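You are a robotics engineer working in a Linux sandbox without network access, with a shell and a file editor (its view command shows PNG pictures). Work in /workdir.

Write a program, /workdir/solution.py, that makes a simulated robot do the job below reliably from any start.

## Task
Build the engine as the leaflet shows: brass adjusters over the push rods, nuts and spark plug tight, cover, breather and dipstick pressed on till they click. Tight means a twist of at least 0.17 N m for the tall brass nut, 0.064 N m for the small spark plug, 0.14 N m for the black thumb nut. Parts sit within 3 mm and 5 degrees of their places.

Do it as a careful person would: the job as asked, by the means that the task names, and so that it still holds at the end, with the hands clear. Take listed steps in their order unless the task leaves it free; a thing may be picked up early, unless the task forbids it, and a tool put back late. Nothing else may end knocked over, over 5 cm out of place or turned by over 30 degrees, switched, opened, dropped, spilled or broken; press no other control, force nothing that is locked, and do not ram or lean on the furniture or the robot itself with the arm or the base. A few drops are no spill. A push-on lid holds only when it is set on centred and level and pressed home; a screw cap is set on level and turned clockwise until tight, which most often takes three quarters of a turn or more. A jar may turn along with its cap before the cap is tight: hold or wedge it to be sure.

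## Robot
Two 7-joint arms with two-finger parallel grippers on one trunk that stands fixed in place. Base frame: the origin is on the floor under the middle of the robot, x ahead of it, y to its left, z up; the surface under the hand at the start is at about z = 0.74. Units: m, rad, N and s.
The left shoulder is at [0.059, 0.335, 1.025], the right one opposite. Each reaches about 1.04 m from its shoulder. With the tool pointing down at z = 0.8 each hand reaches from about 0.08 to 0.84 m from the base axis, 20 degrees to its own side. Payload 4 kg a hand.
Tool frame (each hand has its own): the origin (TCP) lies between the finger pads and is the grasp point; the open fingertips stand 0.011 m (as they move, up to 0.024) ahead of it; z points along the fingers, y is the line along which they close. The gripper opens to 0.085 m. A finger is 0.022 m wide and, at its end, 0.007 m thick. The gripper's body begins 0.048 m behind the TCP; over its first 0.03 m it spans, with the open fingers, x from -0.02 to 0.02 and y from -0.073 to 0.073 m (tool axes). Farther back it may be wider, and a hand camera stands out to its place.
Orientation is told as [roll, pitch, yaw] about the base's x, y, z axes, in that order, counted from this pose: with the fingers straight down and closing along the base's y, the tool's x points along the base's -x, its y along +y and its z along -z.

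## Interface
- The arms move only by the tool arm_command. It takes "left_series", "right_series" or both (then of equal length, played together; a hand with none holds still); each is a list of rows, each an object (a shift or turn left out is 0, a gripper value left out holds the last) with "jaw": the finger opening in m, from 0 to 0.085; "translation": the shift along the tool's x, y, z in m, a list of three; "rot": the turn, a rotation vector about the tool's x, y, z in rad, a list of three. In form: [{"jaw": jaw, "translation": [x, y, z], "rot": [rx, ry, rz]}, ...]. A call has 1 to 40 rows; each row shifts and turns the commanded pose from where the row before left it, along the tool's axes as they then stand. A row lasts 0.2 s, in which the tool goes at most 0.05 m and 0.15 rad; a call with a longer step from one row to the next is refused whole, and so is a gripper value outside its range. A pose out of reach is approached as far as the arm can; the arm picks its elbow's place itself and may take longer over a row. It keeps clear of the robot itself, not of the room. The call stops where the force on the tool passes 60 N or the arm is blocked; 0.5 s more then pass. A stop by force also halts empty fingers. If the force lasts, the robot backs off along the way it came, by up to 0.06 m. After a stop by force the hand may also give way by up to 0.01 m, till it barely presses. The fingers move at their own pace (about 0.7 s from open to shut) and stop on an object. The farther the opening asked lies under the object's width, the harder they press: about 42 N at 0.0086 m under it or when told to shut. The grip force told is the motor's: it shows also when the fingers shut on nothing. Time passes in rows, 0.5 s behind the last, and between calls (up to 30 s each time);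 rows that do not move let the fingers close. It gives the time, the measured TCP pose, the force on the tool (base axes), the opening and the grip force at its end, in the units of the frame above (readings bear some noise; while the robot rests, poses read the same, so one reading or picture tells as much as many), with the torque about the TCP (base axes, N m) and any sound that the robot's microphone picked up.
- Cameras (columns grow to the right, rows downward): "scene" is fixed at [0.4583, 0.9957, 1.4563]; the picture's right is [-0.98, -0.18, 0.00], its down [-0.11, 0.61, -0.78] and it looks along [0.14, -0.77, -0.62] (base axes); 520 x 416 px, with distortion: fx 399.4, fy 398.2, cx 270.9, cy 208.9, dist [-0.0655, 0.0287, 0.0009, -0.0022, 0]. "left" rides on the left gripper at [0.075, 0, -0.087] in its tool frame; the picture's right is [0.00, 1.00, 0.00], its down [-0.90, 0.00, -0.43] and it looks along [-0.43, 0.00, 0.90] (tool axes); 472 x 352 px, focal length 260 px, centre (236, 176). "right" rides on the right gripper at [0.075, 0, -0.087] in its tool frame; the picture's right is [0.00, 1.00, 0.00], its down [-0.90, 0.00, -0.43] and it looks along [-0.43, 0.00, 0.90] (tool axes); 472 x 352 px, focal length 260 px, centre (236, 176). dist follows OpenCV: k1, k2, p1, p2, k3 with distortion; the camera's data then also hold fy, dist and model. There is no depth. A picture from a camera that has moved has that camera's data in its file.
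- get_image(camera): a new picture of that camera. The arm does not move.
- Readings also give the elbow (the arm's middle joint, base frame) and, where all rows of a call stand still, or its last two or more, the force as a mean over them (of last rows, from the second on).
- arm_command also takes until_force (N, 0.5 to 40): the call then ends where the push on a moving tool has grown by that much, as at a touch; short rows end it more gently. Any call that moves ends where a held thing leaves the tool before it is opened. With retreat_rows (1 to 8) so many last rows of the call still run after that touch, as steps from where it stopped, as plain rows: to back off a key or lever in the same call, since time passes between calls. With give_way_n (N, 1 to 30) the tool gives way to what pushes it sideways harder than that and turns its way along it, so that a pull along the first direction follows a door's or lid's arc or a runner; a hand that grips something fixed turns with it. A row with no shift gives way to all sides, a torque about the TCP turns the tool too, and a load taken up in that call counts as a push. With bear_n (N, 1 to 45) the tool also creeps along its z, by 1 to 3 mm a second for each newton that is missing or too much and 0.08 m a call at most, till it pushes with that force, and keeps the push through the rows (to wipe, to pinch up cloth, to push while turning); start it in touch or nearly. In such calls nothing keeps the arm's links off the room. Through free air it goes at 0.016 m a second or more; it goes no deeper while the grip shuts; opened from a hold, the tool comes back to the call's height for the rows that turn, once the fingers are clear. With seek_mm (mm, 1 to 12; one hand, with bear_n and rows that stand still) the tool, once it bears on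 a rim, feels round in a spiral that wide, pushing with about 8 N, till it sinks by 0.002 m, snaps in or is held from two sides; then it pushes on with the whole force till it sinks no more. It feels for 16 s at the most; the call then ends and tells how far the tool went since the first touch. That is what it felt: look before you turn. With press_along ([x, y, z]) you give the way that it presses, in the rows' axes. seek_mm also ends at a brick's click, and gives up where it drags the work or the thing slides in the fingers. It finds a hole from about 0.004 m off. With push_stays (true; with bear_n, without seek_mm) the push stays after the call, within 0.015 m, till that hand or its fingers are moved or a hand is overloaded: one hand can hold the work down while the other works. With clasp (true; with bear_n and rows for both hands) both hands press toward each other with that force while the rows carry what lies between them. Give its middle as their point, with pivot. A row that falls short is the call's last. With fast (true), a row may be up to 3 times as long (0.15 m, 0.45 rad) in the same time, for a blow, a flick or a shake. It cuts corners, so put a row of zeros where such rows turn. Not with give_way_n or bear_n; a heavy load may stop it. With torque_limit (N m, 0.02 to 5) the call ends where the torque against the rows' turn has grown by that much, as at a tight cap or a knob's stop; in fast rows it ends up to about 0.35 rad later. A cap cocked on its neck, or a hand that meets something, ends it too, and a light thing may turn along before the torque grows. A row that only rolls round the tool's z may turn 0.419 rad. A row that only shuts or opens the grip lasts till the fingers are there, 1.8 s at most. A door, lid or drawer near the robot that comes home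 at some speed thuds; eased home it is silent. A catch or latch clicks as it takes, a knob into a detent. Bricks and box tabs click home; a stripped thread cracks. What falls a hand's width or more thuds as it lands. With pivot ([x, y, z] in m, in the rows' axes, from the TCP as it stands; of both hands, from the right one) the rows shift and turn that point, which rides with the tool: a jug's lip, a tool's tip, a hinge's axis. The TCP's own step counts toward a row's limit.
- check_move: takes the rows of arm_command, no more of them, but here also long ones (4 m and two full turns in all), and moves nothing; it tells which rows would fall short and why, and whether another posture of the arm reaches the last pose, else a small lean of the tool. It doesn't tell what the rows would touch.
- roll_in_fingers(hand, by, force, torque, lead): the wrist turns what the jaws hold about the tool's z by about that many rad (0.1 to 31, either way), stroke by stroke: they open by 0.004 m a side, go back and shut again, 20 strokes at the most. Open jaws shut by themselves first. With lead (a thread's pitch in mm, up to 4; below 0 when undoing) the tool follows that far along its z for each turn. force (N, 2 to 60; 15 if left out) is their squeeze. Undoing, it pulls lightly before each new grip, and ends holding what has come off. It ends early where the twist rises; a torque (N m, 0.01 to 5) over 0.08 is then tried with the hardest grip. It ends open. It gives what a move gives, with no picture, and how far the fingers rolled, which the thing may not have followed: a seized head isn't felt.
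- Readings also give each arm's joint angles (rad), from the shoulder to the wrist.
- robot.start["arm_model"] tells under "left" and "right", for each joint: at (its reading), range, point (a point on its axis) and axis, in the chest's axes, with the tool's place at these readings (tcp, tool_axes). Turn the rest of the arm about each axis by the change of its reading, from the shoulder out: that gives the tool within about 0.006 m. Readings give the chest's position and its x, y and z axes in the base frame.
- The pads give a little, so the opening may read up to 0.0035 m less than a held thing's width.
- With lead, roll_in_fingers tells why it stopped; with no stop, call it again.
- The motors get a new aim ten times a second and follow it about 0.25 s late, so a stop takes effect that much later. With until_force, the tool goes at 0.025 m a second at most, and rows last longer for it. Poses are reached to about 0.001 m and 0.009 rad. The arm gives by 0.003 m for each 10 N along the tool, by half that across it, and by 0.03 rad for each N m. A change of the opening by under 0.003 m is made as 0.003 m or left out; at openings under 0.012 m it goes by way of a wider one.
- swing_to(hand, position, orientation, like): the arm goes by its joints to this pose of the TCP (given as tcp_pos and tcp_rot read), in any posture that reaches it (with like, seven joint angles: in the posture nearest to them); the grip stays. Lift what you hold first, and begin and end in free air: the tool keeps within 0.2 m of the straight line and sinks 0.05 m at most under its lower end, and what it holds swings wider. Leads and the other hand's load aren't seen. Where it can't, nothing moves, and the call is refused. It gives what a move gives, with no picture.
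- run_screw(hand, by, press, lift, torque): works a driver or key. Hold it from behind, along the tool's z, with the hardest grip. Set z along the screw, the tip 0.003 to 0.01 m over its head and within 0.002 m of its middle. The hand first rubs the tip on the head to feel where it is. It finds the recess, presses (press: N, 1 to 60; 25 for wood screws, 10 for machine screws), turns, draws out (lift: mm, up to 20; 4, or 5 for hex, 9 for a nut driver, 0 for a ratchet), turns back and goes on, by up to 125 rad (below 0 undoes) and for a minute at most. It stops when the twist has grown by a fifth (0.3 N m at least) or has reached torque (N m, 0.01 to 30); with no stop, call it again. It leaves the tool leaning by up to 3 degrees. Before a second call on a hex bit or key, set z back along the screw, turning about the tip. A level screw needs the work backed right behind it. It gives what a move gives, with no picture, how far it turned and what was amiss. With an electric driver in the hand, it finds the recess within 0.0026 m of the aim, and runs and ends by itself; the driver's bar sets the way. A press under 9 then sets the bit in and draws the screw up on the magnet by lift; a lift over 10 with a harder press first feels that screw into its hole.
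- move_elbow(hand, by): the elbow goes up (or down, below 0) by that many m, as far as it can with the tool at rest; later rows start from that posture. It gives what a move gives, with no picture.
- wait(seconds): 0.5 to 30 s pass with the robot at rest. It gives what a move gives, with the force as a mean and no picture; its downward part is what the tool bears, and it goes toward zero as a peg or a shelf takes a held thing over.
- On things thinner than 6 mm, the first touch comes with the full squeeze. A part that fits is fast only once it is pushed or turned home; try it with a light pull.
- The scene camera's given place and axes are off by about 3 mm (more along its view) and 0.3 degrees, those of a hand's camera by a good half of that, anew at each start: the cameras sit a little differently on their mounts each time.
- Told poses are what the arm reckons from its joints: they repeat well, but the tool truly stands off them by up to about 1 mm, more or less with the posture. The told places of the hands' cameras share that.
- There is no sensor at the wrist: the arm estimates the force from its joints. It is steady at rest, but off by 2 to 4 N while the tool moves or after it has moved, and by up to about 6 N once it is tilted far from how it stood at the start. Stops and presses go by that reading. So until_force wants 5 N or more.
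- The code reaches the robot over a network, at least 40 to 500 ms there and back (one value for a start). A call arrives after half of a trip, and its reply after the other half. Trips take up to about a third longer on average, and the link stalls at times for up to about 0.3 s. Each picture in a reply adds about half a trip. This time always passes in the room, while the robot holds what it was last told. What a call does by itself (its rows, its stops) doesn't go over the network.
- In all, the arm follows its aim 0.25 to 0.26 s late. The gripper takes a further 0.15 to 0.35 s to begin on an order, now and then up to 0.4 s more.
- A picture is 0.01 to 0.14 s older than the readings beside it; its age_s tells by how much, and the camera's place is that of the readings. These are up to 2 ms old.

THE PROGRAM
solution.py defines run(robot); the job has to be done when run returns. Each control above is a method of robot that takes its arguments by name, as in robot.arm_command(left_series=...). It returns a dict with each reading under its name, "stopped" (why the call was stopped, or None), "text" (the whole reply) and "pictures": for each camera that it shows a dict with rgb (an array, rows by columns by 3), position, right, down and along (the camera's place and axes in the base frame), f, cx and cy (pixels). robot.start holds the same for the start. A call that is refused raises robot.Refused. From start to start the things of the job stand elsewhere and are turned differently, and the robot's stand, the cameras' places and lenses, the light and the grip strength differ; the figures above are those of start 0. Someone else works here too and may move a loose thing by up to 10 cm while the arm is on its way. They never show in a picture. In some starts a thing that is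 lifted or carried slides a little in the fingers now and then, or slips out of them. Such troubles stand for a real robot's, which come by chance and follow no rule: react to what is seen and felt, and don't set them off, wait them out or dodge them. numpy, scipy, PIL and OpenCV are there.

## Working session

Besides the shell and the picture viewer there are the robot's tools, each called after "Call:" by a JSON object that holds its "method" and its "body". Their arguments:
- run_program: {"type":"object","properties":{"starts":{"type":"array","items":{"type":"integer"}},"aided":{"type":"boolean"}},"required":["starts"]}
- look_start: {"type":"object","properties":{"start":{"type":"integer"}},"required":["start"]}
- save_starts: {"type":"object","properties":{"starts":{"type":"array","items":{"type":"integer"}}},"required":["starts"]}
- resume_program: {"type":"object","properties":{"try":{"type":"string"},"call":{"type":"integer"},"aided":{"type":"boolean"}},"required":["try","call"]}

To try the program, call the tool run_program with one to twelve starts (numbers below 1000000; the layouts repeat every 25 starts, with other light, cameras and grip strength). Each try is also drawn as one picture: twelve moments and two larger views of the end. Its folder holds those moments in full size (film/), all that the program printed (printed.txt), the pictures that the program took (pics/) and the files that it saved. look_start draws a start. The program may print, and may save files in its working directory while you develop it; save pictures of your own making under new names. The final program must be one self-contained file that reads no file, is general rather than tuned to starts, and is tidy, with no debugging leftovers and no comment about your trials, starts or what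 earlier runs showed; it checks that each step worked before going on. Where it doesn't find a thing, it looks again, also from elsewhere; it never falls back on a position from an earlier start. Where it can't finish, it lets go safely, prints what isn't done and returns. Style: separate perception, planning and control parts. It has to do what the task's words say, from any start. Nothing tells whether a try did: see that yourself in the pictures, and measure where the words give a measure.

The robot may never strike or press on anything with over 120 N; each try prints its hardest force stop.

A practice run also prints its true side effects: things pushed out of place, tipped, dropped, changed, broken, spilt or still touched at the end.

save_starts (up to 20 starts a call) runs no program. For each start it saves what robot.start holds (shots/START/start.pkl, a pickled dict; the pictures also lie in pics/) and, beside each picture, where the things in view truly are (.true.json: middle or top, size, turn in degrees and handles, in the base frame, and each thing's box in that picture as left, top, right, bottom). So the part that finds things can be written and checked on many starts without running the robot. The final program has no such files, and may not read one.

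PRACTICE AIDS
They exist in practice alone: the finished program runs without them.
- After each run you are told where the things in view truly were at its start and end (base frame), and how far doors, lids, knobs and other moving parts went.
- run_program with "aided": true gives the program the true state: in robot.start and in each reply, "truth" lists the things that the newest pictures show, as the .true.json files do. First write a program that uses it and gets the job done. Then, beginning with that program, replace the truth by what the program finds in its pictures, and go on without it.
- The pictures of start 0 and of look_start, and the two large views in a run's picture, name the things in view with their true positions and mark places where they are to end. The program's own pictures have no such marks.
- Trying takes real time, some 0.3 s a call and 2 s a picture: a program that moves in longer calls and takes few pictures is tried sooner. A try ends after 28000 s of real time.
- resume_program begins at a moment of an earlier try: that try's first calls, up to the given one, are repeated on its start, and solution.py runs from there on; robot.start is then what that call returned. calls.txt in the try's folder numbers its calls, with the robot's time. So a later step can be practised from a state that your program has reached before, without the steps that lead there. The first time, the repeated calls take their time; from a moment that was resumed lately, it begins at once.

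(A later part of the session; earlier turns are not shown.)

```bash
cd /workdir; cat src/30_parts.py src/35_steps.py
```

```text
# --- The kit. A part's frame has its origin under the middle of its bore or axis, and lies
# --- parallel to the engine's once the part is fitted: z up, the push rods toward -x.

TABLE = 0.74
STUDS = [(x, y) for x in (30, -30) for y in (40, -40)]
VALVE_LINES = (10.5, -10.5)
ROCKER_STUD, PLUG_HOLE, OIL_TUBE, NIPPLE = (-22, 0), (30, 0), (-32, -108), (30, -108)


ROUND = 24  # the symmetry of a round part
UPRIGHT, LYING, UPSIDE_DOWN = np.eye(4), turn(y=-math.pi / 2), turn(x=math.pi)
ON_ANY_SIDE = (UPRIGHT, LYING, turn(y=math.pi / 2), turn(x=math.pi / 2), turn(x=-math.pi / 2), UPSIDE_DOWN)


class Part(Shape):
    """A named shape. symmetry counts the turns about z that leave it as it was; a reversible one
    is the same end for end. attitudes are the ways that it can lie, the usual one first.
    Lying, it may also tip by some angle onto its foot."""

    def __init__(self, name, *solids, spacing=1.2, symmetry=1, reversible=False, attitudes=(UPRIGHT,), tips=0.0):
        super().__init__(*solids, spacing=spacing)
        self.name, self.symmetry, self.reversible = name, symmetry, reversible
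        self.rests = [self._resting(attitude) for attitude in attitudes]
        self.lying = [self._resting(turn(y=angle) @ LYING) for angle in (0, tips)] if tips else []
        ends = (UPRIGHT, shift(z=2 * self.middle[2]) @ UPSIDE_DOWN)[:1 + reversible]
        self.symmetries = np.array([end @ turn(z=2 * math.pi * k / symmetry) for end in ends for k in range(symmetry)])

    def _resting(self, attitude):
        return shift(*-apply(attitude, self.middle)[:2], -apply(attitude, self.hull)[:, 2].min()) @ attitude

    def rests_from(self, place):
        """How it may be set down, coming from this pose: as usual, or at least about as upright."""
        return self.rests[:1] + [rest for rest in self.rests[1:] if rest[2, 2] > place[2, 2] - 0.3]

    def can_turn(self, place):
        """Whether a turn about the vertical makes a difference to it at this pose."""
        return self.symmetry != ROUND or abs(place[2, 2]) < 0.9

    def look_alikes(self, place):
        """The poses in which it looks much the same as at this one: turned about the vertical, or tipped."""
        leans, angles = [place], np.arange(4 // self.symmetry) * math.pi / 2
        if self.symmetry == ROUND:
            angles = (0, math.pi) if self.can_turn(place) and not self.reversible else (0,)
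        if self.lying and self.can_turn(place):
            leans = [place @ inverse(nearest_attitude(self.lying, place)) @ rest for rest in self.lying]
        return [spun(lean, angle, apply(lean, self.middle)) for lean in leans for angle in angles]

    def seen_from_above(self, rest):
        """Coloured points on it and their colours, and points just outside its outline."""
        points, colours = self.visible_patches(rest, 10 * UP, most=40)
        edges = apply(rest, self.visible_edges(10 * rest[2, :3])[0])
        outline = cv2.convexHull(edges[:, :2].astype(np.float32))[:, 0]
        halo, tangents = along_outline(outline, 0.04)
        heights = edges[np.linalg.norm(edges[:, :2] - halo[:, None], axis=2).argmin(1), 2]
        halo = lifted(halo, heights) + np.cross(lifted(tangents), UP) * min(4 * MM + 0.1 * self.radius, 0.015)
        return points, colours, halo


def nearest_attitude(rests, place):
    """The one of the rests in which the same side is up as at this pose."""
    return max(rests, key=lambda rest: rest[2, :3] @ place[2, :3])


def flange(zs, **looks):
    return Solid((-60, 46), (-52, 52), zs, 8, **looks)


def cut_outs(z, **looks):
    """The bore, the push rods' window and the holes for the studs."""
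    return [hole(41.3, z, **looks), Solid((-51.3, -34.7), (-18.2, 18.2), (z, z), 3, edges="t", **looks),
            *[hole(6.5, z, x, y, **looks) for x, y in STUDS]]


def plate(name, height, colour, *marks, **traits):
    return Part(name, flange((0, height), colour=colour, edges="t"), *cut_outs(height), *marks, spacing=2.5, **traits)


def walls(xs, ys, zs, thickness):
    spans = [((x, x + thickness), ys) for x in (xs[0], xs[1] - thickness)]
    spans += [(xs, (y, y + thickness)) for y in (ys[0], ys[1] - thickness)]
    return [Solid(*span, zs, colour="metal", edges="") for span in spans]


CRANKCASE = Part(
    "crankcase",
    Solid((-79, 70), (-143, 124), (0, 6), colour="red", edges="tb"),
    Solid((-78, -68), (-50, 50), (5, 6.2), edges=""),
    Solid((-68, 58), (-62, 62), (6, 70), 14, edges=""),
    Solid((-54, 54), (-128, -50), (6, 46), 12, edges=""),
    flange((70, 80), colour="metal", edges="t"),
    rod(40.5, (80, 117), edges="ts"),
    rod(73.5, (-101.7, -77.7), 0, 46.7, colour="black", frame=ALONG_Y),
    rod(20, (-110, -62), 0, 46.7, edges="", frame=ALONG_Y),
    rod(19.8, (46, 94.7), *OIL_TUBE, edges="ts"), hole(10.7, 94.7, *OIL_TUBE),
    rod(18, (46, 68), *NIPPLE, edges="ts"), rod(9.6, (68, 80), *NIPPLE, edges=""),
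    *[hole(10.7, 80, -43, y) for y in VALVE_LINES],
    *[rod(11, (6, 12), x, y, edges="") for x in (-69, 60) for y in (-133, 114)],
    *[rod(5.5, (80, 177), x, y, edges="ts") for x, y in STUDS], spacing=3)
SOCKETS = [(105, 20, 12.3, 14), (63, 20, 12.3, 14), (21, 18, 10.5, 17),  # y, outside, inside, top
           (-21, 14.5, 6.5, 33), (-63, 14.5, 6.5, 33), (-105, 20, 11.5, 51)]
RACK = Part(
    "rack", Solid((-20.2, 20.2), (-124, 124), (0, 3.5), colour="slate", edges="t"),
    *[rod(outside, (3.5, top), 0, y, edges="ts" if top > 20 else "") for y, outside, _, top in SOCKETS],
    *[hole(inside, top, 0, y) for y, _, inside, top in SOCKETS], spacing=2.5)
GASKET_REST = Part(
    "gasket rest", Solid((-24, 24), (-126, 126), (0, 2), colour="wood", edges="t"),
    *[Solid((-45, 45), (y - 4, y + 4), (2, 12), colour="wood", edges="t") for y in (-97, -39, 39, 97)],
    spacing=4, symmetry=2)
LEAFLET = Part(
    "leaflet", Solid((0, 304), (-213, 213), (-2, 0), colour="white", edges="t", frame=turn(y=-60 * DEG)),
    Solid((5, 200), (-215, 215), (0, 8), edges=""), spacing=8)

FOLLOWER = Part(
    "cam follower",
    rod(11.6, (0, 10), colour="metal", edges=""), rod(11.6, (10, 27), colour="metal", edges="s"),
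    rod(11, (27, 28), colour="metal", edges="t"),
    spacing=1, symmetry=ROUND, reversible=True, attitudes=(UPRIGHT, LYING))
BASE_GASKET = plate("base gasket", 1.5, "yellow")
HEAD_GASKET = plate("head gasket", 1.5, "copper")
BARREL = plate("barrel", 56, "black", hole(44.5, 56), hole(44.5, 0, frame=UPSIDE_DOWN), *cut_outs(0, frame=UPSIDE_DOWN),
               reversible=True, attitudes=ON_ANY_SIDE[:4])
HEAD = Part(
    "cylinder head", flange((0, 26), colour="metal", edges="t"), *[hole(6.5, 26, x, y) for x, y in STUDS],
    hole(9.5, 26, *PLUG_HOLE), hole(19, 26, *PLUG_HOLE), rod(5.5, (26, 69), *ROCKER_STUD, edges="ts"),
    *walls((-58, 14), (-24, 24), (26, 34), 4), *walls((-54.6, 10.6), (-20.5, 20.5), (26, 41.5), 2.7),
    Solid((-54.6, 10.6), (-20.5, 20.5), (41.5, 41.5), 3, edges="t"),
    Solid((-51.9, 7.9), (-17.8, 17.8), (41.5, 41.5), 1, edges="t"),
    *[hole(6, 26, -43, y) for y in VALVE_LINES], *[rod(15, (26, 41), 0, y, edges="t") for y in VALVE_LINES],
    spacing=2.5)
NUT = Part(
    "brass nut", rod(14.7, (0, 16.9), colour="yellow"), rod(22, (16.9, 30), colour="yellow"), hole(5.7, 30),
    symmetry=ROUND, attitudes=(LYING, UPRIGHT, UPSIDE_DOWN), tips=14 * DEG)
SPARK_PLUG = Part(
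    "spark plug", rod(10, (0, 10), edges="bs"), rod(17, (10, 21), colour="metal", edges="ts"),
    rod(12.2, (21, 40), colour="white", edges="s"), rod(11.8, (40, 55), colour="metal", edges="s"),
    rod(9.5, (55, 57), edges="t"), rod(5.8, (57, 66), colour="metal", edges="ts"),
    symmetry=ROUND, attitudes=(turn(y=-3 * DEG) @ LYING,))
PUSH_ROD = Part(
    "push rod", rod(5.7, (1.5, 90.5), colour="metal", edges="s"), rod(3.8, (0, 92), colour="metal", edges="tb"),
    symmetry=ROUND, reversible=True, attitudes=(LYING,))
ROCKER = Part(
    "rocker", Solid((-8.1, 8.1), (-6.6, 6.6), (0, 32.3), 1.5, "metal"), hole(5.9, 32.3), hole(5.9, 0, frame=UPSIDE_DOWN),
    *[solid for y in VALVE_LINES for solid in (
        Solid((-24.5, 24), (y - 3.7, y + 3.7), (20.3, 24), colour="black", edges="b"),
        Solid((-25.3, -2), (y - 3.7, y + 3.7), (-5, 0), colour="black", edges="t", frame=shift(z=0.032) @ turn(y=-0.25)),
        Solid((2, 25.3), (y - 3.7, y + 3.7), (-4, 0), colour="black", edges="t", frame=shift(z=0.032) @ turn(y=0.32)),
        rod(7.8, (26.5, 30.4), -20.5, y, colour="yellow", edges="t"))],
    *[hole(7.7, 14.5, 0, 26, frame=turn(z=angle) @ ALONG_Y) for angle in (0, math.pi)],
    attitudes=(UPRIGHT, UPSIDE_DOWN, *[turn(y=angle * DEG) for angle in (50, -49)],
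               *[turn(x=angle * DEG) for angle in (69, -69, 90, -90)]))
THUMB_NUT = Part(
    "thumb nut", rod(14, (0, 3.5), colour="black", edges="b"), rod(21.7, (3.5, 14), colour="black"),
    hole(5.8, 14), symmetry=ROUND, attitudes=(UPRIGHT, LYING, UPSIDE_DOWN))
COVER = Part(
    "rocker cover", Solid((-35.6, 35.6), (-23.7, 23.7), (0, 43), 4, "red"),
    *[Solid((-27, 27), (y - 1.5, y + 1.5), (43, 45), edges="t") for y in (-12, -4, 4, 12)],
    spacing=2.5, symmetry=2, attitudes=ON_ANY_SIDE)
DIPSTICK = Part(
    "dipstick", rod(4.5, (0, 35.5), colour="metal", edges="s"), rod(11, (35.5, 44.5), colour="black", edges="s"),
    rod(19.3, (44.5, 62.5), colour="yellow", edges="bs"), rod(17, (62.5, 64), colour="yellow", edges="t"),
    symmetry=ROUND, attitudes=(LYING,))
BREATHER = Part(
    "breather", rod(17.4, (0, 10), colour="black", edges="bs"), rod(28.7, (10, 13), edges=""),
    rod(27.9, (13, 26), colour="blue", edges="bs"), rod(28.7, (26, 29.2), colour="metal", edges="t"),
    symmetry=ROUND, attitudes=(UPRIGHT, LYING, UPSIDE_DOWN))

# Where parts stand in the rack, and how deep.
RACKED = {SPARK_PLUG: ([shift(0, 21 * MM, 7 * MM)], 10 * MM),
          PUSH_ROD: ([shift(0, y * MM, 5 * MM) for y in (-21, -63)], 28 * MM)}
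GASKETS, GASKET_LEVEL = (BASE_GASKET, HEAD_GASKET), 12 * MM


# --- How each part can be held, and the steps of the leaflet ---

@dataclass(eq=False)
class Hold:
    """The tool's pose and the pinched point in a part's frame, and the opening on it; the jaws
    may open wider by play. A rough hold is good only for shifting the part. In a grazing one
    the fingertips have to touch what the part lies on. The fingers may have to reach in along
    their length for the last bit of the way."""
    tool: np.ndarray
    point: np.ndarray
    width: float
    play: float
    cost: float
    rough: bool = False
    grazing: bool = False
    reach_in: float = 0.0

    def entry(self, tool):
        """Where the way straight down ends, on the way to this pose of the tool."""
        return tool @ shift(z=-self.reach_in)


def holds(point, width, bites, yaws=(0,), pitches=(0,), play=14, cost=0.0, **traits):
    """Holds about a point of a part, in mm and degrees. Each bite tells how far that point
    lies aside of the pads' middle and how far behind their tips."""
    deepest = max(depth for _, depth in bites)
    return [Hold(tool_pose(np.array(point) * MM, yaw * DEG, pitch * DEG)
                 @ shift(aside * MM, 0, depth * MM - fingertip(width * MM)),
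                 np.array(point) * MM, width * MM, play * MM, cost + 0.06 * abs(aside) + 0.2 * (deepest - depth),
                 **traits)
            for aside, depth in bites for yaw in yaws for pitch in pitches]


def either_way(*angles):
    return sorted({sign * angle for angle in angles for sign in (1, -1)})


def corner_holds(webs, z, pitch, cost, **traits):
    """Rough holds with the corners of the pads, down to z, on webs of a plate."""
    return [hold for x, y, width, yaw in webs
            for hold in holds((x, y, z), width, ((math.copysign(11, pitch), 0),), (yaw, yaw - 180), (pitch,),
                              cost=cost + width / 40, rough=True, **traits)]


BITES = ((0, 7), (5, 7), (-5, 7), (0, 4), (6, 2.5), (-6, 2.5))
SLANTS = either_way(0, 15, 30, 45, 60, 75, 90)
ANY_SLANT = SLANTS + either_way(105, 120, 135)
# The webs of a plate as x, y, width and yaw: beside its window, and between its bore and its edges.
WEBS = ((-55.6, 0, 8.9, 90), (-27.7, 0, 14, 90), (33.3, 0, 25.3, 90), (0, 36.3, 31.3, 0), (0, -36.3, 31.3, 0))
# A gasket is held between its window and its edge. Off a bare top, only the pads' corners can pinch it.
GASKET_HOLDS = (
    holds((-55.6, 0, 0), 8.9, ((0, 5.5),), (90, -90), play=6)
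    + holds((-55.6, 0, 0), 8.9, ((5, 5.5), (-5, 5.5)), (90, -90), play=6, cost=0.7)
    + corner_holds(WEBS, 0.6, 48, 3, play=6, grazing=True) + corner_holds(WEBS, 0.6, 38, 5, play=6, grazing=True))
HOLDS = {
    FOLLOWER: holds((0, 0, 23), 11.8, BITES, pitches=SLANTS),
    BASE_GASKET: GASKET_HOLDS,
    BARREL: (holds((-26.5, 0, 45), 14.9, ((0, 7),), either_way(90), play=6)
             + corner_holds(WEBS[2:], 47, 45, 2, reach_in=0.04) + corner_holds(WEBS[2:], 47, -45, 2, reach_in=0.04)),
    HEAD_GASKET: GASKET_HOLDS,
    HEAD: holds((-8, 0, 27), 47.9, ((0, 0),), (0, 180)) + holds((-8, 0, 29), 47.9, ((0, 0),), (0, 180), (12, -12), cost=2),
    NUT: (holds((0, 0, 24), 22.1, BITES, pitches=ANY_SLANT)
          + holds((0, 0, 19.5), 22.1, ((0, 2),), pitches=(135, -135), cost=2)),
    SPARK_PLUG: holds((0, 0, 48), 11.9, BITES, pitches=SLANTS),
    PUSH_ROD: (holds((0, 0, 84), 5.9, ((0, 7),), pitches=(0, -15, -30, -45))
               + holds((0, 0, 84), 5.9, ((0, 7),), pitches=(15,), cost=1)
               + holds((0, 0, 78), 5.9, ((0, 2.2),), pitches=(90, -90), cost=1, grazing=True)),
    ROCKER: (holds((0, 0, 26), 28.4, ((0, 7), (0, 4), (7, 6), (-7, 6)), (0, 180), SLANTS)
             + holds((0, 0, 21), 28.4, ((0, 0),), (0, 180), either_way(120), cost=1, rough=True)
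             + holds((0, 0, 21), 49, ((0, 5),), either_way(90), either_way(30, 45), cost=3, rough=True)),
    THUMB_NUT: (holds((0, 0, 10), 21.5, BITES, pitches=SLANTS)
                + holds((0, 0, 5), 21.5, ((0, 1),), pitches=(135, -135), cost=1)),
    COVER: (holds((0, 0, 34), 47.9, ((0, 10), (0, 5)), pitches=either_way(0, 15, 30, 45))
            + holds((0, 0, 22), 47.9, ((0, 3),), pitches=either_way(45, 90, 135), cost=1)
            + holds((0, 0, 22), 71.2, ((0, 3),), (90,), either_way(0, 45, 90, 135), play=12, cost=2)),
    DIPSTICK: holds((0, 0, 55), 19.3, BITES, pitches=SLANTS + either_way(105, 120)),
    BREATHER: holds((0, 0, 22), 28.4, BITES, pitches=ANY_SLANT),
}


class Step:
    """One part to fit. Heights are those of its foot in the engine's frame, in mm.

    The way in begins at the mouth; where it is shallow, the mouth's height is felt first. A light
    push takes the part down to rest, or else to its seat; from rest it is screwed on with the
    torque, or pressed on. It may fall the last drop mm by itself. The host is the thing to aim by.
    A sighting of the fitted part has at least the score shows.
    """

    def __init__(self, part, at, seat, mouth, host, rest=None, drop=0, torque=None, shallow=False, shows=0.5):
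        self.part, self.host, self.torque, self.shallow, self.shows = part, host, torque, shallow, shows
        self.seat = shift(*np.array([*at, seat]) * MM)
        self.travel = 0.0 if rest is None else (rest - seat) * MM
        self.way_in, self.drop = (mouth - seat) * MM - self.travel, drop * MM


THREAD_PITCH = 1 * MM
STEPS = [
    *[Step(FOLLOWER, (-43, y), 63, 80, CRANKCASE, drop=8, shallow=True) for y in VALVE_LINES],
    Step(BASE_GASKET, (0, 0), 80, 177, CRANKCASE, drop=22),
    Step(BARREL, (0, 0), 81.5, 177, CRANKCASE),
    Step(HEAD_GASKET, (0, 0), 137.5, 177, CRANKCASE, drop=10),
    Step(HEAD, (0, 0), 139, 177, CRANKCASE),
    *[Step(NUT, STUDS[k], 165, 177, CRANKCASE, rest=171, torque=0.28, shallow=True) for k in (0, 3, 1, 2)],
    Step(SPARK_PLUG, PLUG_HOLE, 154, 165, HEAD, rest=159, torque=0.12, shallow=True),
    *[Step(PUSH_ROD, (-43, y), 91, 165, HEAD, drop=40, shows=0.35) for y in VALVE_LINES],
    Step(ROCKER, ROCKER_STUD, 165, 208, HEAD, drop=8),
    Step(THUMB_NUT, ROCKER_STUD, 197, 208, HEAD, rest=203, torque=0.25, shallow=True),
    Step(COVER, ROCKER_STUD, 173, 181, HEAD, rest=175.5),
    Step(DIPSTICK, OIL_TUBE, 50, 59.2, CRANKCASE, rest=52.5),
    Step(BREATHER, NIPPLE, 69.7, 80, CRANKCASE, rest=71.3, shallow=True),
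]
KIT = Counter(step.part for step in STEPS)
```

```bash
cd /workdir; cat src/40_vision.py
```

```text
# =============================================================================
# Perception: pictures, and finding shapes in them by their colours and edges.
# =============================================================================

class Picture:
    """A picture with its camera's pose and, once that is known, the gripper that shows in it."""

    def __init__(self, data):
        axes = np.column_stack([data["right"], data["down"], data["along"]])
        self.stand_at(pose(data["position"], Rotation.from_matrix(axes).as_matrix()))
        self.focal = data["f"]
        self.centre = np.array([data["cx"], data["cy"]]) - 0.5
        self.rgb = np.asarray(data["rgb"], np.float32)
        self.size = np.array(self.rgb.shape[1::-1])
        self.tones = cv2.GaussianBlur(np.log(self.rgb + 25), (0, 0), 0.5)
        self.gripper = None

    def stand_at(self, camera):
        self.camera, self.eye, self.to_camera = camera, camera[:3, 3], inverse(camera)

    def project(self, points):
        local = apply(self.to_camera, points)
        return local[..., :2] / np.maximum(local[..., 2:], 1e-3) * self.focal + self.centre

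    def frames(self, points, border=3):
        pixels = self.project(points)
        return ((pixels > border) & (pixels < self.size - 1 - border)).all(-1)

    def shows(self, points, things=()):
        """Which of the points are in the picture, hidden neither by the gripper nor by the things."""
        shown = self.frames(points)
        for screen in filter(None, [self.gripper, *things]):
            shown[shown] = ~screen.hides(points[shown], self.eye)
        return shown

    def share_of(self, shape, place, things=()):
        """How much (0 to 1) of the side that the shape turns to the camera is in view."""
        points = shape.visible_patches(place, self.eye, most=20)[0]
        return self.shows(points, things).sum() / max(len(points), 1)

    def outline(self, shape, place, things=()):
        """The edge points of the shape that show, with their pixels and normals in the picture."""
        points, tangents = shape.visible_edges(apply(inverse(place), self.eye))
        shown = self.shows(apply(place, points), things)
        points, tangents = points[shown], tangents[shown]
        pixels = self.project(apply(place, points))
        runs = unit(self.project(apply(place, points + 0.1 * MM * tangents)) - pixels)
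        return points, pixels, runs[:, ::-1] * [1, -1]

    @cached_property
    def colour_maps(self):
        """For each of the colours, how well each pixel matches it, with the mat as the yardstick."""
        logs = np.log(cv2.GaussianBlur(self.rgb, (0, 0), 0.6) + 8)
        tints = np.stack([logs[..., 0] - logs[..., 1], logs[..., 2] - logs[..., 1], logs[..., 1]])
        greenish = (np.abs(tints[0] + 0.22) < 0.11) & (np.abs(tints[1] + 0.18) < 0.13)
        mat = np.median(tints[:, greenish], 1) if greenish.mean() > 0.02 else np.array([-0.22, -0.18, 4.8])
        tints = (tints - mat[:, None, None]).astype(np.float32)
        maps = [np.prod([np.clip(0.5 + np.minimum(tint - low, high - tint) / softness, 0, 1)
                         for tint, (low, high), softness in zip(tints, ranges, (0.08, 0.08, 0.25))], 0)
                for ranges in COLOURS.values()]
        return np.array(maps, np.float16)

    def discounted(self, things):
        """The same picture, but where the things may account for the colours, these count for
        less, and the mat is not missed."""
        masks = {is_red: np.zeros(self.size[::-1], np.uint8) for is_red in (False, True)}
        for thing in [self.gripper, *things]:
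            for body in thing.shape.bodies:
                corners = apply(thing.pose, body.corners)
                if apply(self.to_camera, corners)[:, 2].min() > 0.01:
                    outline = cv2.convexHull(np.rint(self.project(corners)).astype(np.int32))
                    cv2.fillConvexPoly(masks[body.colour == "red"], outline, 1)
        anything, red = (cv2.dilate(mask, np.ones((5, 5))) > 0 for mask in masks.values())
        other = copy.copy(self)
        other.edge_maps, other.colour_maps = self.edge_maps, self.colour_maps.copy()
        for colour, layer in zip(COLOURS, other.colour_maps):
            layer[anything | red if colour == "red" else anything] *= 0.65
        other.colour_maps[COLOUR_NUMBERS["mat"], anything | red] = 0.8
        return other

    @cached_property
    def edge_maps(self):
        """For each of twelve normals, how clearly an edge runs across it at each pixel."""
        across, down = (cv2.Scharr(self.tones, cv2.CV_32F, *d) / 32 for d in ((1, 0), (0, 1)))
        xx, xy, yy = ((a * b).sum(2) for a, b in ((across, across), (across, down), (down, down)))
        angles = np.arange(12) * math.pi / 6
        maps = [((xx - yy) * math.cos(a) + 2 * xy * math.sin(a)) / (xx + yy + 0.06 ** 2) for a in angles]
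        return np.array([cv2.GaussianBlur(m, (0, 0), 0.8) for m in maps], np.float16)

    def look_up(self, maps, layers, points):
        """The maps' values, each point in its own layer, where the points fall."""
        pixels = np.clip(np.rint(self.project(points)), 0, self.size - 1).astype(int)
        return maps[layers, pixels[..., 1], pixels[..., 0]].astype(np.float32)

    def edge_scores(self, shape, place, shifts, things=()):
        """How well the shape's edges lie on the picture's after each shift, and how many show."""
        points, _, normals = self.outline(shape, place, things)
        if len(points) < 8:
            return np.zeros(len(shifts)), 0
        some = some_of(np.arange(len(points)), 160)
        layers = np.rint(np.arctan2(normals[some, 1], normals[some, 0]) * 12 / math.pi).astype(int) % 12
        moved = apply(place, points[some]) + shifts[:, None]
        return self.look_up(self.edge_maps, layers, moved).mean(1), len(points)

    def colour_scores(self, shape, place, shifts, things=()):
        """How well the shape's colours match the picture's after each shift, and how many show."""
        points, colours = shape.visible_patches(place, self.eye)
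        shown = self.shows(points, things)
        if not shown.any():
            return np.zeros(len(shifts)), 0
        return self.look_up(self.colour_maps, colours[shown], points[shown] + shifts[:, None]).mean(1), shown.sum()

    def nearest_edges(self, pixels, normals, reach):
        """For each pixel, how far along its normal an edge lies, and how clear that is (0 to 1)."""
        steps = np.arange(-2 * math.ceil(reach) - 2, 2 * math.ceil(reach) + 3) / 2
        lines = pixels[:, None] + steps[:, None] * normals[:, None]
        aside = normals[:, None, ::-1] * [1, -1]
        profiles = sum(sample(self.tones, lines + k * aside) for k in (-0.8, 0, 0.8)) / 3
        slopes = np.linalg.norm(profiles[:, 2:] - profiles[:, :-2], axis=2)
        before, here, after = slopes[:, :-2], slopes[:, 1:-1], slopes[:, 2:]
        clarity = np.where((here >= before) & (here > after), here ** 2 / (here ** 2 + 0.12 ** 2), 0)
        offsets = steps[2:-2] + 0.25 * (after - before) / np.maximum(2 * here - before - after, 1e-6)
        best = np.argmax(clarity * np.sqrt(here) * np.exp(-(steps[2:-2] / reach) ** 2), 1)
        rows = np.arange(len(pixels))
        return np.clip(offsets[rows, best], -reach - 1, reach + 1), clarity[rows, best]


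def sample(image, pixels):
    """The image's values at an array (rows by columns by 2) of pixels."""
    return cv2.remap(image, pixels.astype(np.float32), None, cv2.INTER_LINEAR,
                     borderMode=cv2.BORDER_REPLICATE)


def grid(spans, step, axes=np.eye(3)):
    """Shifts on a grid that reaches this far to both sides along each of the axes."""
    lines = [np.arange(-round(span / step), round(span / step) + 1) * step for span in spans]
    return np.stack(np.meshgrid(*lines), -1).reshape(-1, len(spans)) @ axes[:, :len(spans)].T


@dataclass
class Sighting:
    """A pose for a shape, with how well its edges and its colours (0 to 1) bear it out,
    and by how much its score leads that of poses which look much the same."""
    pose: np.ndarray
    edges: float
    colours: float
    lead: float = 1.0

    @property
    def score(self):
        return math.sqrt(max(self.edges, 0) * self.colours)


class View:
    """What some pictures show between the things that are known to be there."""

    def __init__(self, pictures, things=()):
        self.pictures, self.things = list(pictures), list(things)

    def scores(self, shape, place, shifts=np.zeros((1, 3))):
        """How well the edges and how well the colours match after each of the shifts."""
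        means = []
        for measure in (Picture.edge_scores, Picture.colour_scores):
            results = [measure(picture, shape, place, shifts, self.things) for picture in self.pictures]
            total = sum((scores * count for scores, count in results), np.zeros(len(shifts)))
            means.append(total / max(sum(count for _, count in results), 1))
        return means

    def judge(self, shape, place):
        edges, colours = self.scores(shape, place)
        return Sighting(place, float(edges[0]), float(colours[0]))

    def best_of(self, shape, places, shifts, costs=0.0):
        """The best match among the poses after any of the shifts."""
        best = []
        for place in places:
            edges, colours = self.scores(shape, place, shifts)
            totals = edges + 0.5 * colours - costs
            best.append((totals.max(), shift(*shifts[totals.argmax()]) @ place))
        return max(best, key=lambda pair: pair[0])[1]

    def fit(self, shape, guess, freedom, about=None, reaches=(3, 2, 1.5, 1.5)):
        """Moves the shape from the guess until its edges lie on those of the pictures.

        freedom is the spread allowed in three shifts and three turns, in the axes of about
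        (by default the base's, at the shape's middle); 0 holds that one fixed.
        """
        about = shift(*apply(guess, shape.middle)) if about is None else about
        held, spread = inverse(about) @ guess, np.array(freedom, float)
        basis = np.diag(spread)[spread > 0]

        def placed(values):
            twist = values @ basis
            return about @ shift(*twist[:3]) @ turn(*twist[3:]) @ held

        values = np.zeros(len(basis))
        for reach in reaches:
            nudged = [placed(values + 0.01 * nudge) for nudge in np.eye(len(basis))]
            slopes, offsets, clarity = self._edge_offsets(shape, placed(values), nudged, reach)
            slopes, step = slopes / 0.01, np.zeros(len(basis))
            for _ in range(4):
                weights = clarity / (1 + ((offsets - slopes @ step) / (0.4 * reach)) ** 2) ** 2
                step = np.linalg.solve(slopes.T * weights @ slopes + np.eye(len(basis)),
                                       slopes.T @ (weights * offsets) - values)
            values = values + step
        return placed(values)

    def _edge_offsets(self, shape, place, nudged, reach):
        """For each edge point: how far each nudged pose moves it, and the edge found near it."""
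        rows = [(np.zeros((0, len(nudged))), np.zeros(0), np.zeros(0))]
        for picture in self.pictures:
            points, pixels, normals = picture.outline(shape, place, self.things)
            if len(points):
                moved = np.array([picture.project(apply(other, points)) - pixels for other in nudged])
                rows.append((np.sum(moved * normals, 2).T, *picture.nearest_edges(pixels, normals, reach)))
        return [np.concatenate(column) for column in zip(*rows)]

    def best_for(self, part, place, count=3):
        """The view through those of its pictures that show the part fullest and closest."""
        middle = apply(place, part.middle)

        def worth(picture):
            return picture.share_of(part, place, self.things) / np.linalg.norm(picture.eye - middle)

        return View(sorted(self.pictures, key=worth, reverse=True)[:count], self.things)

    def settle(self, part, place, reach, spin):
        """A sighting of a part that rests within reach and within the angle spin of this pose."""
        turns = part.can_turn(place)
        while True:
            middle, step = apply(place, part.middle), max(reach / 7, 0.6 * MM)
            angles = np.linspace(-spin, spin, 5) if turns else [0]
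            places = [spun(place, angle, middle) for angle in angles]
            place = self.best_of(part, places, grid([reach] * 2, step))
            if reach < 7 * MM and (spin < 0.15 or not turns):
                break
            reach, spin = reach / 2, spin / 2.5
        return self.judge(part, self.fit(part, place, (3 * MM, 3 * MM, 0, 0, 0, 0.05 * turns)))

    def settle_freely(self, part, place):
        """A sighting of a part that may lie on something, and so be higher than at this pose, and tilted."""
        for reach, tilt in ((6 * MM, 6 * DEG), (3 * MM, 3 * DEG), (1.5 * MM, 1.5 * DEG)):
            middle = apply(place, part.middle)
            places = [shift(*middle) @ turn(*lean) @ shift(*-middle) @ place for lean in grid((tilt, tilt), tilt)]
            place = self.best_of(part, places, grid([reach] * 3, reach / 3))
        place = self.fit(part, place, (2 * MM, 2 * MM, 2 * MM, 0.03, 0.03, 0.05))
        return self.judge(part, raised(place, max(TABLE - Thing(part, place).lowest, 0)))

    def candidates(self, part, rest, spots, most):
        """Rough poses, the likeliest first, for the part lying like rest on one of the spots:
        its colours show inside its outline, and the mat outside."""
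        points, colours, halo = part.seen_from_above(rest)
        main = np.bincount(colours).argmax()
        own = points[colours == main]
        anchor = own[np.argmin(np.linalg.norm(own - own.mean(0), axis=1) + 1.2 * np.maximum(own[:, 2] - 0.06, 0))]
        centring = shift(-anchor[0], -anchor[1], 0)
        seen = self._matches(spots + UP * anchor[2], main)
        likely = np.nansum(seen, 0) > 0.3 * np.maximum(np.isfinite(seen).sum(0), 1)
        spots, shown = spots[likely], np.isfinite(seen[:, likely])
        if not len(spots):
            return []
        count = max(24, round(part.radius / (5 * MM))) if part.can_turn(rest) else 1
        frames = [turn(z=2 * math.pi * k / count) @ centring for k in range(count)]
        scores = np.array([self._mean_match(spots, shown, apply(frame, points), colours)
                           * self._mean_match(spots, shown, apply(frame, halo), COLOUR_NUMBERS["mat"])
                           for frame in frames])
        found = []
        while len(found) < most and scores.max() > 0.15:
            row, column = np.unravel_index(scores.argmax(), scores.shape)
            found.append(shift(*spots[column]) @ frames[row] @ rest)
            scores[:, np.linalg.norm(spots - spots[column], axis=1) < min(0.5 * part.radius, 0.04)] = 0
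        return found

    def _matches(self, points, colour):
        """For each picture and point, how well it has the colour; not a number where it is hidden."""
        matches = np.array([picture.look_up(picture.colour_maps, colour, points) for picture in self.pictures])
        promising = matches.max(0) > 0.4
        for picture, row in zip(self.pictures, matches):
            shown = promising.copy()
            shown[promising] = picture.shows(points[promising], self.things)
            row[~shown] = np.nan
        return matches

    def _mean_match(self, spots, shown, offsets, colours):
        """For each spot, how well the points round it have their colours in the pictures that show it."""
        total, count = np.zeros(len(spots)), np.full(len(spots), 0.3 * len(offsets))
        for picture, mask in zip(self.pictures, shown):
            probes = spots[mask, None] + offsets
            inside = picture.frames(probes)
            total[mask] += np.sum(picture.look_up(picture.colour_maps, colours, probes) * inside, 1)
            count[mask] += inside.sum(1)
        return total / count

    def search(self, part, rest, spots, most):
        """Sightings, one by one, of the part lying like rest on one of the spots."""
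        for rough in self.candidates(part, rest, spots, most):
            yield self.best_for(part, rough).identify(part, rough, min(3 * MM + part.radius / 4, 0.025))

    def identify(self, part, rough, reach):
        """A sighting of the part within reach of the rough pose, which may be the wrong way round."""
        spin = min(reach / part.radius, 0.4)
        best, *others = sorted((self.settle(part, guess, reach, spin) for guess in part.look_alikes(rough)),
                               key=lambda sighting: -sighting.score)
        return replace(best, lead=best.score - others[0].score) if others else best


class Camera:
    """A hand's camera. It sits a little off the place that its pictures tell."""

    def __init__(self):
        self.told_mount = self.mount = CAMERA_MOUNT
        self.calibrated = False

    def calibrate(self, shots, tools):
        """Learns the true mount from how the open fingers show in shots from these tool poses."""
        view = View(Picture(shot) for shot in shots)
        told = [apply(inverse(tool), picture.eye) for tool, picture in zip(tools, view.pictures)]
        self.told_mount = pose(np.mean(told, 0), CAMERA_MOUNT[:3, :3])
        for picture in view.pictures:
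            picture.stand_at(CAMERA_MOUNT)
        shifts = grid([9 * MM] * 3, 0.75 * MM)
        scores = sum(picture.edge_scores(OPEN_PADS, np.eye(4), shifts)[0] for picture in view.pictures)
        pads = view.fit(OPEN_PADS, shift(*shifts[scores.argmax()]), [20 * MM] * 3 + [0.002] * 3,
                        reaches=(2, 1.5, 1.5, 1.5))
        self.mount, self.calibrated = inverse(pads) @ CAMERA_MOUNT, True

    def picture(self, shot, opening):
        picture = Picture(shot)
        tool = picture.camera @ inverse(self.told_mount)
        picture.stand_at(tool @ self.mount)
        picture.gripper = Thing(fingers(round(opening / MM)), tool)
        return picture


def sight_load(picture, load):
    """A sighting, in the tool's frame, of the load. It may sit a little off between the pads,
    or its weight may have slid it further, either as it was lifted or as it hangs now."""
    view, tool, part = View([picture]), picture.gripper.pose, load.shape
    slides = [unit(down * [1, 0, 1]) * k * MM for down in (load.down, -tool[2, :3]) for k in range(3, 11)]
    offsets = np.vstack([grid((2 * MM, 0, 2 * MM), MM), slides])
    shifts, lengths = offsets @ tool[:3, :3].T, np.linalg.norm(offsets, axis=1) / MM
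    edges = view.scores(part, tool @ load.pose, shifts)[0]
    best = np.argmax(edges - np.minimum(0.06 * lengths, 0.17 + 0.008 * lengths))
    freedom = (0.5 * MM, 0.1 * MM, 0.5 * MM, 0.001, 0.003, 0.001)
    seen = view.fit(part, shift(*shifts[best]) @ tool @ load.pose, freedom, about=tool @ shift(*load.pinch))
    sighting = view.judge(part, seen)
    return Sighting(inverse(tool) @ seen, sighting.edges, sighting.colours)
```

```bash
cd /workdir; cat src/45_world.py src/50_kinematics.py
```

```text
class HeightMap:
    """How high the things reach at each place of the bench, each grown sideways by a margin."""

    CORNER, EXTENT = np.array([0.1, -0.8]), np.array([1.0, 1.7])

    def __init__(self, things, margin, floor=TABLE):
        self.cell = max(margin / 4, MM)
        self.heights = np.full((self.EXTENT / self.cell).astype(int), floor, np.float32)
        for thing in things:
            points = apply(thing.pose, thing.shape.skin)
            np.maximum.at(self.heights, self._cells(points), points[:, 2].astype(np.float32))
        size = 2 * round(margin / self.cell) + 1
        disc = cv2.getStructuringElement(cv2.MORPH_ELLIPSE if size > 3 else cv2.MORPH_RECT, (size, size))
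        self.heights = cv2.dilate(self.heights, disc)

    def _cells(self, points):
        return tuple(np.clip(((points[..., axis] - self.CORNER[axis]) / self.cell).astype(np.int32),
                             0, self.heights.shape[axis] - 1) for axis in (0, 1))

    def under(self, points):
        return self.heights[self._cells(points)]

    def clearance(self, frames, points):
        """For each of the frames, how far its points stay above the things."""
        frames = np.asarray(frames, np.float32).reshape(-1, 4, 4)
        least = [np.zeros(0)]
        for first in range(0, len(frames), 100):
            batch = frames[first:first + 100]
            placed = points.astype(np.float32) @ batch[:, :3, :3].transpose(0, 2, 1) + batch[:, None, :3, 3]
            least.append((placed[..., 2] - self.under(placed)).min(1))
        return np.concatenate(least)


@dataclass
class Area:
    """Where to search: this far to each side of a middle, on the mat and on things up to this high."""
    middle: np.ndarray
    spans: tuple
    height: float = 0.0


class Bench:
    """What is known to be where, and how pictures bring that up to date."""

    MAT = Area(np.array([0.61, 0.05]), (0.39, 0.68))
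    FIXTURES = (CRANKCASE, LEAFLET, RACK, GASKET_REST)
    SEARCH_ORDER = (CRANKCASE, LEAFLET, RACK, *GASKETS, GASKET_REST, BARREL, HEAD, COVER, SPARK_PLUG, PUSH_ROD,
                    BREATHER, DIPSTICK, NUT, ROCKER, THUMB_NUT, FOLLOWER)
    SURE, DOUBTFUL, FAINT = 0.55, 0.4, 0.33  # scores of sightings

    def __init__(self):
        self.fixed, self.loose = [], []
        self.dismissed = []  # where things have been taken from, or were not borne out
        self.mirages = []  # sightings that a close look has just refuted
        self.at_first = View([])  # how the bench looked before the work began

    def things(self, without=None):
        return [thing for thing in self.fixed + self.loose if thing is not without]

    def the(self, part):
        """The fixture or the fitted part of this kind."""
        return next((thing for thing in self.fixed if thing.shape is part), None)

    def missing(self):
        """How many of each part are neither fitted nor known to lie somewhere."""
        return KIT - Counter(thing.shape for thing in self.things())

    def sockets(self, part):
        """The poses in which a part of this kind may stand in the rack."""
        rack = self.the(RACK)
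        return [rack.pose @ socket for socket in RACKED[part][0]] if rack and part in RACKED else []

    def is_racked(self, thing):
        return any(gap(socket, thing.pose)[0] < MM for socket in self.sockets(thing.shape))

    def forget(self, thing):
        """Takes a loose thing off the list; sightings at its place count for less from now on."""
        self.loose.remove(thing)
        self.dismissed.append(Thing(thing.shape, thing.pose))

    # --- Finding things ---

    def search(self, pictures, area=MAT):
        """Adds what is missing, as far as the pictures show it in this area, and gives what it added."""
        known = self.things()
        for part in self.SEARCH_ORDER:
            count = int(not self.the(part)) if part in self.FIXTURES else self.missing()[part]
            for sighting in self._sightings(part, count, pictures, area) if count else ():
                thing = Thing(part, sighting.pose)
                if count and sighting.score > self.FAINT and not self._overlaps(thing):
                    (self.fixed if part in self.FIXTURES else self.loose).append(thing)
                    count -= 1
        return [thing for thing in self.loose if thing not in known]

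    def remember(self, pictures):
        """Keeps the first pictures, to tell a part that has fallen from what merely looks like one."""
        self.at_first = View(pictures, map(copy.copy, self.things()))

    def _sightings(self, part, count, pictures, area):
        """Sightings of the part, the best first; other attitudes than the usual one are tried at need."""
        things = self.things()
        view = View([picture.discounted(things) for picture in pictures], things)
        spots, rests = self._spots(part, area, things), self._rests(part)
        if self.sockets(part):
            usual = (View(pictures, things).best_for(part, socket).judge(part, socket)
                     for socket in self.sockets(part) if not self._overlaps(Thing(part, socket)))
        else:
            usual = view.search(part, rests.pop(0), spots, count + 20)
        ranked = [(self._credit(part, sighting) + 0.15, sighting) for sighting in self._enough(part, count, usual)]
        count -= sum(rank > self.SURE + 0.15 for rank, _ in ranked)
        for rest in rests if count > 0 else ():
            ranked += [(self._credit(part, sighting), sighting)
                       for sighting in self._enough(part, count, view.search(part, rest, spots, count + 12))]
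        return [sighting for _, sighting in sorted(ranked, key=lambda pair: -pair[0])]

    @staticmethod
    def _rests(part):
        return [raised(UPRIGHT, GASKET_LEVEL)] * (part in GASKETS) + part.rests

    def _enough(self, part, count, sightings):
        """The sightings up to where this many are sure and a few more have been compared."""
        taken = []
        for sighting in itertools.filterfalse(partial(self._is_mirage, part), sightings):
            taken.append(sighting)
            if len(taken) > count + 2 and sum(self._credit(part, one) > self.SURE for one in taken) >= count:
                break
        return taken

    def _is_mirage(self, part, sighting):
        """Whether the sighting has been refuted, or showed at first too, when all such parts were elsewhere."""
        seen = Thing(part, sighting.pose)
        if any(map(seen.is_like, self.mirages)):
            return True
        parts = [thing for thing in self.at_first.things if thing.shape in KIT]
        all_seen = 0 < sum(thing.shape is part for thing in parts) == KIT[part]
        if not all_seen or any(thing.distance(seen.middle) < 0.01 for thing in parts):
            return False
        before = self.at_first.best_for(part, sighting.pose).settle(part, sighting.pose, 2 * MM, 0.05)
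        return before.score > 0.6 * sighting.score

    def _credit(self, part, sighting):
        return sighting.score - 0.15 * sum(map(Thing(part, sighting.pose).is_like, self.dismissed))

    def _spots(self, part, area, things):
        """Places in the area where the part could lie between the things."""
        spots = np.array([*area.middle[:2], TABLE]) + grid(area.spans, np.clip(part.radius / 7, 2.5 * MM, 12 * MM))
        supports = [thing for thing in things
                    if part not in self.FIXTURES and (thing.shape is not GASKET_REST or part not in GASKETS)]
        spots[:, 2] = HeightMap(supports, MM).under(spots)
        on_mat = (np.abs(spots[:, :2] - self.MAT.middle) <= self.MAT.spans).all(1)
        spots = spots[on_mat & (spots[:, 2] < TABLE + area.height + MM)]
        leaflet = self.the(LEAFLET)
        return spots[leaflet.distance(spots) > 8 * MM] if leaflet else spots

    def _overlaps(self, thing):
        points = apply(thing.pose, some_of(thing.shape.skin, 200))
        return any(np.mean(other.distance(points) < 0) > 0.2 for other in self.loose)

    # --- Keeping track of things ---

    def in_view(self, picture, share=0.8):
        """The loose things of which the picture should show this much."""
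        return [thing for thing in self.loose
                if picture.share_of(thing.shape, thing.pose, self.things(without=thing)) > share]

    def review(self, thing, pictures, reach=6 * MM, either_way=False, least=DOUBTFUL):
        """Corrects the pose of a loose thing if the pictures show it within reach, and then gives the
        sighting. What stands in the rack is mostly hidden by it, and is left for the fingers to confirm."""
        part, view = thing.shape, View(pictures, self.things(without=thing))
        if self.is_racked(thing):
            self.refine(thing, pictures)
            return view.judge(part, thing.pose)
        if either_way:
            sighting = view.identify(part, thing.pose, reach)
        else:
            sighting = view.settle(part, thing.pose, reach, reach / part.radius)
        if sighting.score < least:
            return None
        thing.pose = sighting.pose
        return sighting

    def reconsider(self, thing, pictures):
        """Works out anew, from pictures of several sides, how a thing lies that may have fallen.
        True if they bear it out; otherwise it is forgotten."""
        part, things = thing.shape, self.things(without=thing)
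        rough, view = View([picture.discounted(things) for picture in pictures], things), View(pictures, things)
        spots = self._spots(part, Area(thing.middle, (0.01 + part.radius / 2,) * 2, thing.lowest - TABLE), things)
        places = [thing.pose] + [sighting.pose for rest in self._rests(part)
                                 for sighting in rough.search(part, rest, spots, 3)]
        best = max((view.judge(part, place) for place in places), key=lambda sighting: sighting.score)
        propped = view.settle_freely(part, best.pose)
        racked = self.is_racked(Thing(part, best.pose))
        if propped.score > best.score + 0.06 and not racked:
            best = propped
        if best.score > (self.SURE if racked else self.DOUBTFUL):
            thing.pose = best.pose
        else:
            self.loose.remove(thing)
            self.mirages.append(thing)
        return thing in self.loose

    def refine(self, thing, pictures):
        """Fits the pose of a thing to the pictures. What stands in the rack goes by the rack."""
        racked = list(filter(self.is_racked, self.loose))
        leader, riders = (self.the(RACK), racked) if thing in racked else (thing, [])
        view = View(pictures, self.things(without=leader))
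        freedom = (3 * MM, 3 * MM, 0, 0, 0, 0.03 * leader.shape.can_turn(leader.pose))
        correction = view.fit(leader.shape, leader.pose, freedom) @ inverse(leader.pose)
        for moved in (leader, *riders):
            moved.pose = correction @ moved.pose

    # --- The engine ---

    def seat(self, step):
        return self.the(CRANKCASE).pose @ step.seat

    def drift(self, host, picture, others=()):
        """The small shift from where the host is held to be to where this picture shows it."""
        thing = self.the(host)
        view = View([picture], [*self.things(without=thing), *others])
        seen = view.fit(host, thing.pose, (0.7 * MM, 0.7 * MM, 0.3 * MM, 0, 0, 0.004))
        return seen @ inverse(thing.pose)

    def sight_at(self, part, places, pictures):
        """The best sighting of the part close to one of these poses on the engine."""
        view = View(pictures, self.things())
        freedom = (MM, MM, 2 * MM, 0.01, 0.01, 0.03 * part.can_turn(places[0]))
        return max((view.judge(part, view.fit(part, place, freedom)) for place in places),
                   key=lambda sighting: sighting.score)


# =============================================================================
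# Planning: what the arms can reach.
# =============================================================================

class Kinematics:
    """One arm as shoulder, elbow and wrist, with the elbow free to swivel about their line."""

    LIMITS = np.array([3.05, 2.19, 3.05, 2.53, 3.05, 2.04, 3.05])
    UPPER_ARM, FOREARM, HAND = 0.4208, 0.3143, 0.309

    def __init__(self, start, side):
        chest = np.array(start["chest position"])
        points = np.array(start["arm_model"][side]["point"]) + chest
        self.shoulder = np.array([points[0, 0], points[0, 1], points[1, 2]])
        self.outward = 1 if side == "left" else -1
        self.handy = np.array([0.48, 0.2 * self.outward, TABLE])
        self.parking = tool_pose((0.42, 0.68 * self.outward, 1.0), 150 * DEG * self.outward)
        self.signs = np.array([-1, 1, 1, 1, 1, 1, 1] if side == "left" else [1, 1, -1, 1, -1, 1, -1])

    def wrists(self, tools):
        """The way from the shoulder to the wrist for each of the tool poses."""
        tools = np.asarray(tools).reshape(-1, 4, 4)
        return tools[:, :3, 3] - self.HAND * tools[:, :3, 2] - self.shoulder

    def solve(self, tools, swivel=0.3):
        """The joint angles and the reach to spare for each of the tool poses."""
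        tools, to_wrist = np.asarray(tools).reshape(-1, 4, 4), self.wrists(tools)
        span, along = np.linalg.norm(to_wrist, axis=1), unit(to_wrist)
        upward = unit(UP - along * along[:, 2:])
        sideways = self.outward * np.cross(upward, along)
        spare = self.UPPER_ARM + self.FOREARM - span
        span = np.clip(span, 0.15, self.UPPER_ARM + self.FOREARM - 0.001)
        foot = (self.UPPER_ARM ** 2 - self.FOREARM ** 2 + span ** 2) / (2 * span)
        height = np.sqrt(self.UPPER_ARM ** 2 - foot ** 2)
        out = math.cos(swivel) * upward + math.sin(swivel) * sideways
        upper = along * foot[:, None] + out * height[:, None]
        fore = unit(along * span[:, None] - upper)
        hinge = unit(np.cross(upper, fore))
        hand = np.stack([np.cross(hinge, fore), hinge, fore], 1) @ tools[:, :3, :3]
        level = unit(np.cross(UP, upper))
        angles = np.stack([
            np.arctan2(upper[:, 1], upper[:, 0]),
            np.arccos(np.clip(unit(upper)[:, 2], -1, 1)),
            np.arctan2(np.sum(np.cross(level, hinge) * unit(upper), 1), np.sum(level * hinge, 1)),
            np.arccos(np.clip(np.sum(unit(upper) * fore, 1), -1, 1)),
            np.arctan2(hand[:, 1, 2], hand[:, 0, 2]),
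            np.arccos(np.clip(hand[:, 2, 2], -1, 1)),
            np.arctan2(-hand[:, 2, 1], hand[:, 2, 0])], 1)
        return angles * self.signs, spare

    def ease(self, tools, roll_matters=True):
        """From 1 (comfortable) down to 0 (at the arm's limits) and below, for each tool pose."""
        angles, spare = self.solve(tools)
        room = self.LIMITS - np.abs(angles)
        lean = angles[:, 1] * np.cos(angles[:, 2])  # at 0 the shoulder may turn over
        off_chest = np.linalg.norm(self.wrists(tools)[:, ::2], axis=1)
        terms = [spare / 0.05, (off_chest - 0.17) / 0.1, (lean - 0.1) / 0.2, (room[:, 3] - 0.1) / 0.3,
                 (room[:, 4] - 0.7) / 0.6, (room[:, 5] - 0.05) / 0.2, (angles[:, 5] - 0.3) / 0.3]
        if roll_matters:
            terms.append((room[:, 6] - 0.2) / 0.5)
        return np.minimum(np.min(terms, 0), 1.0)

    def elbow_sag(self, tool, joints):
        """How far the elbow is under its highest place for this tool pose."""
        return self.UPPER_ARM * (math.cos(self.solve(tool, swivel=0)[0][0, 1]) - math.cos(joints[1]))

    def way(self, start, roll, targets, step):
        """Poses straight from target to target, rolling the way that keeps the last joint,
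        now at roll, off its stops."""
        poses = [start]
        for target in targets:
            options = []
            for turns in (0, 1, -1):
                leg = glide(poses[-1], target, step, extra_turns=turns)
                rolls = np.unwrap(self.solve([poses[-1]] + leg)[0][:, 6])
                rolls += roll - rolls[0]
                options.append((max(np.abs(rolls[1:]).max(), self.LIMITS[6] - 0.1), len(leg), leg, rolls[-1]))
            _, _, leg, roll = min(options, key=lambda option: option[:2])
            poses += leg
        return poses[1:]
```

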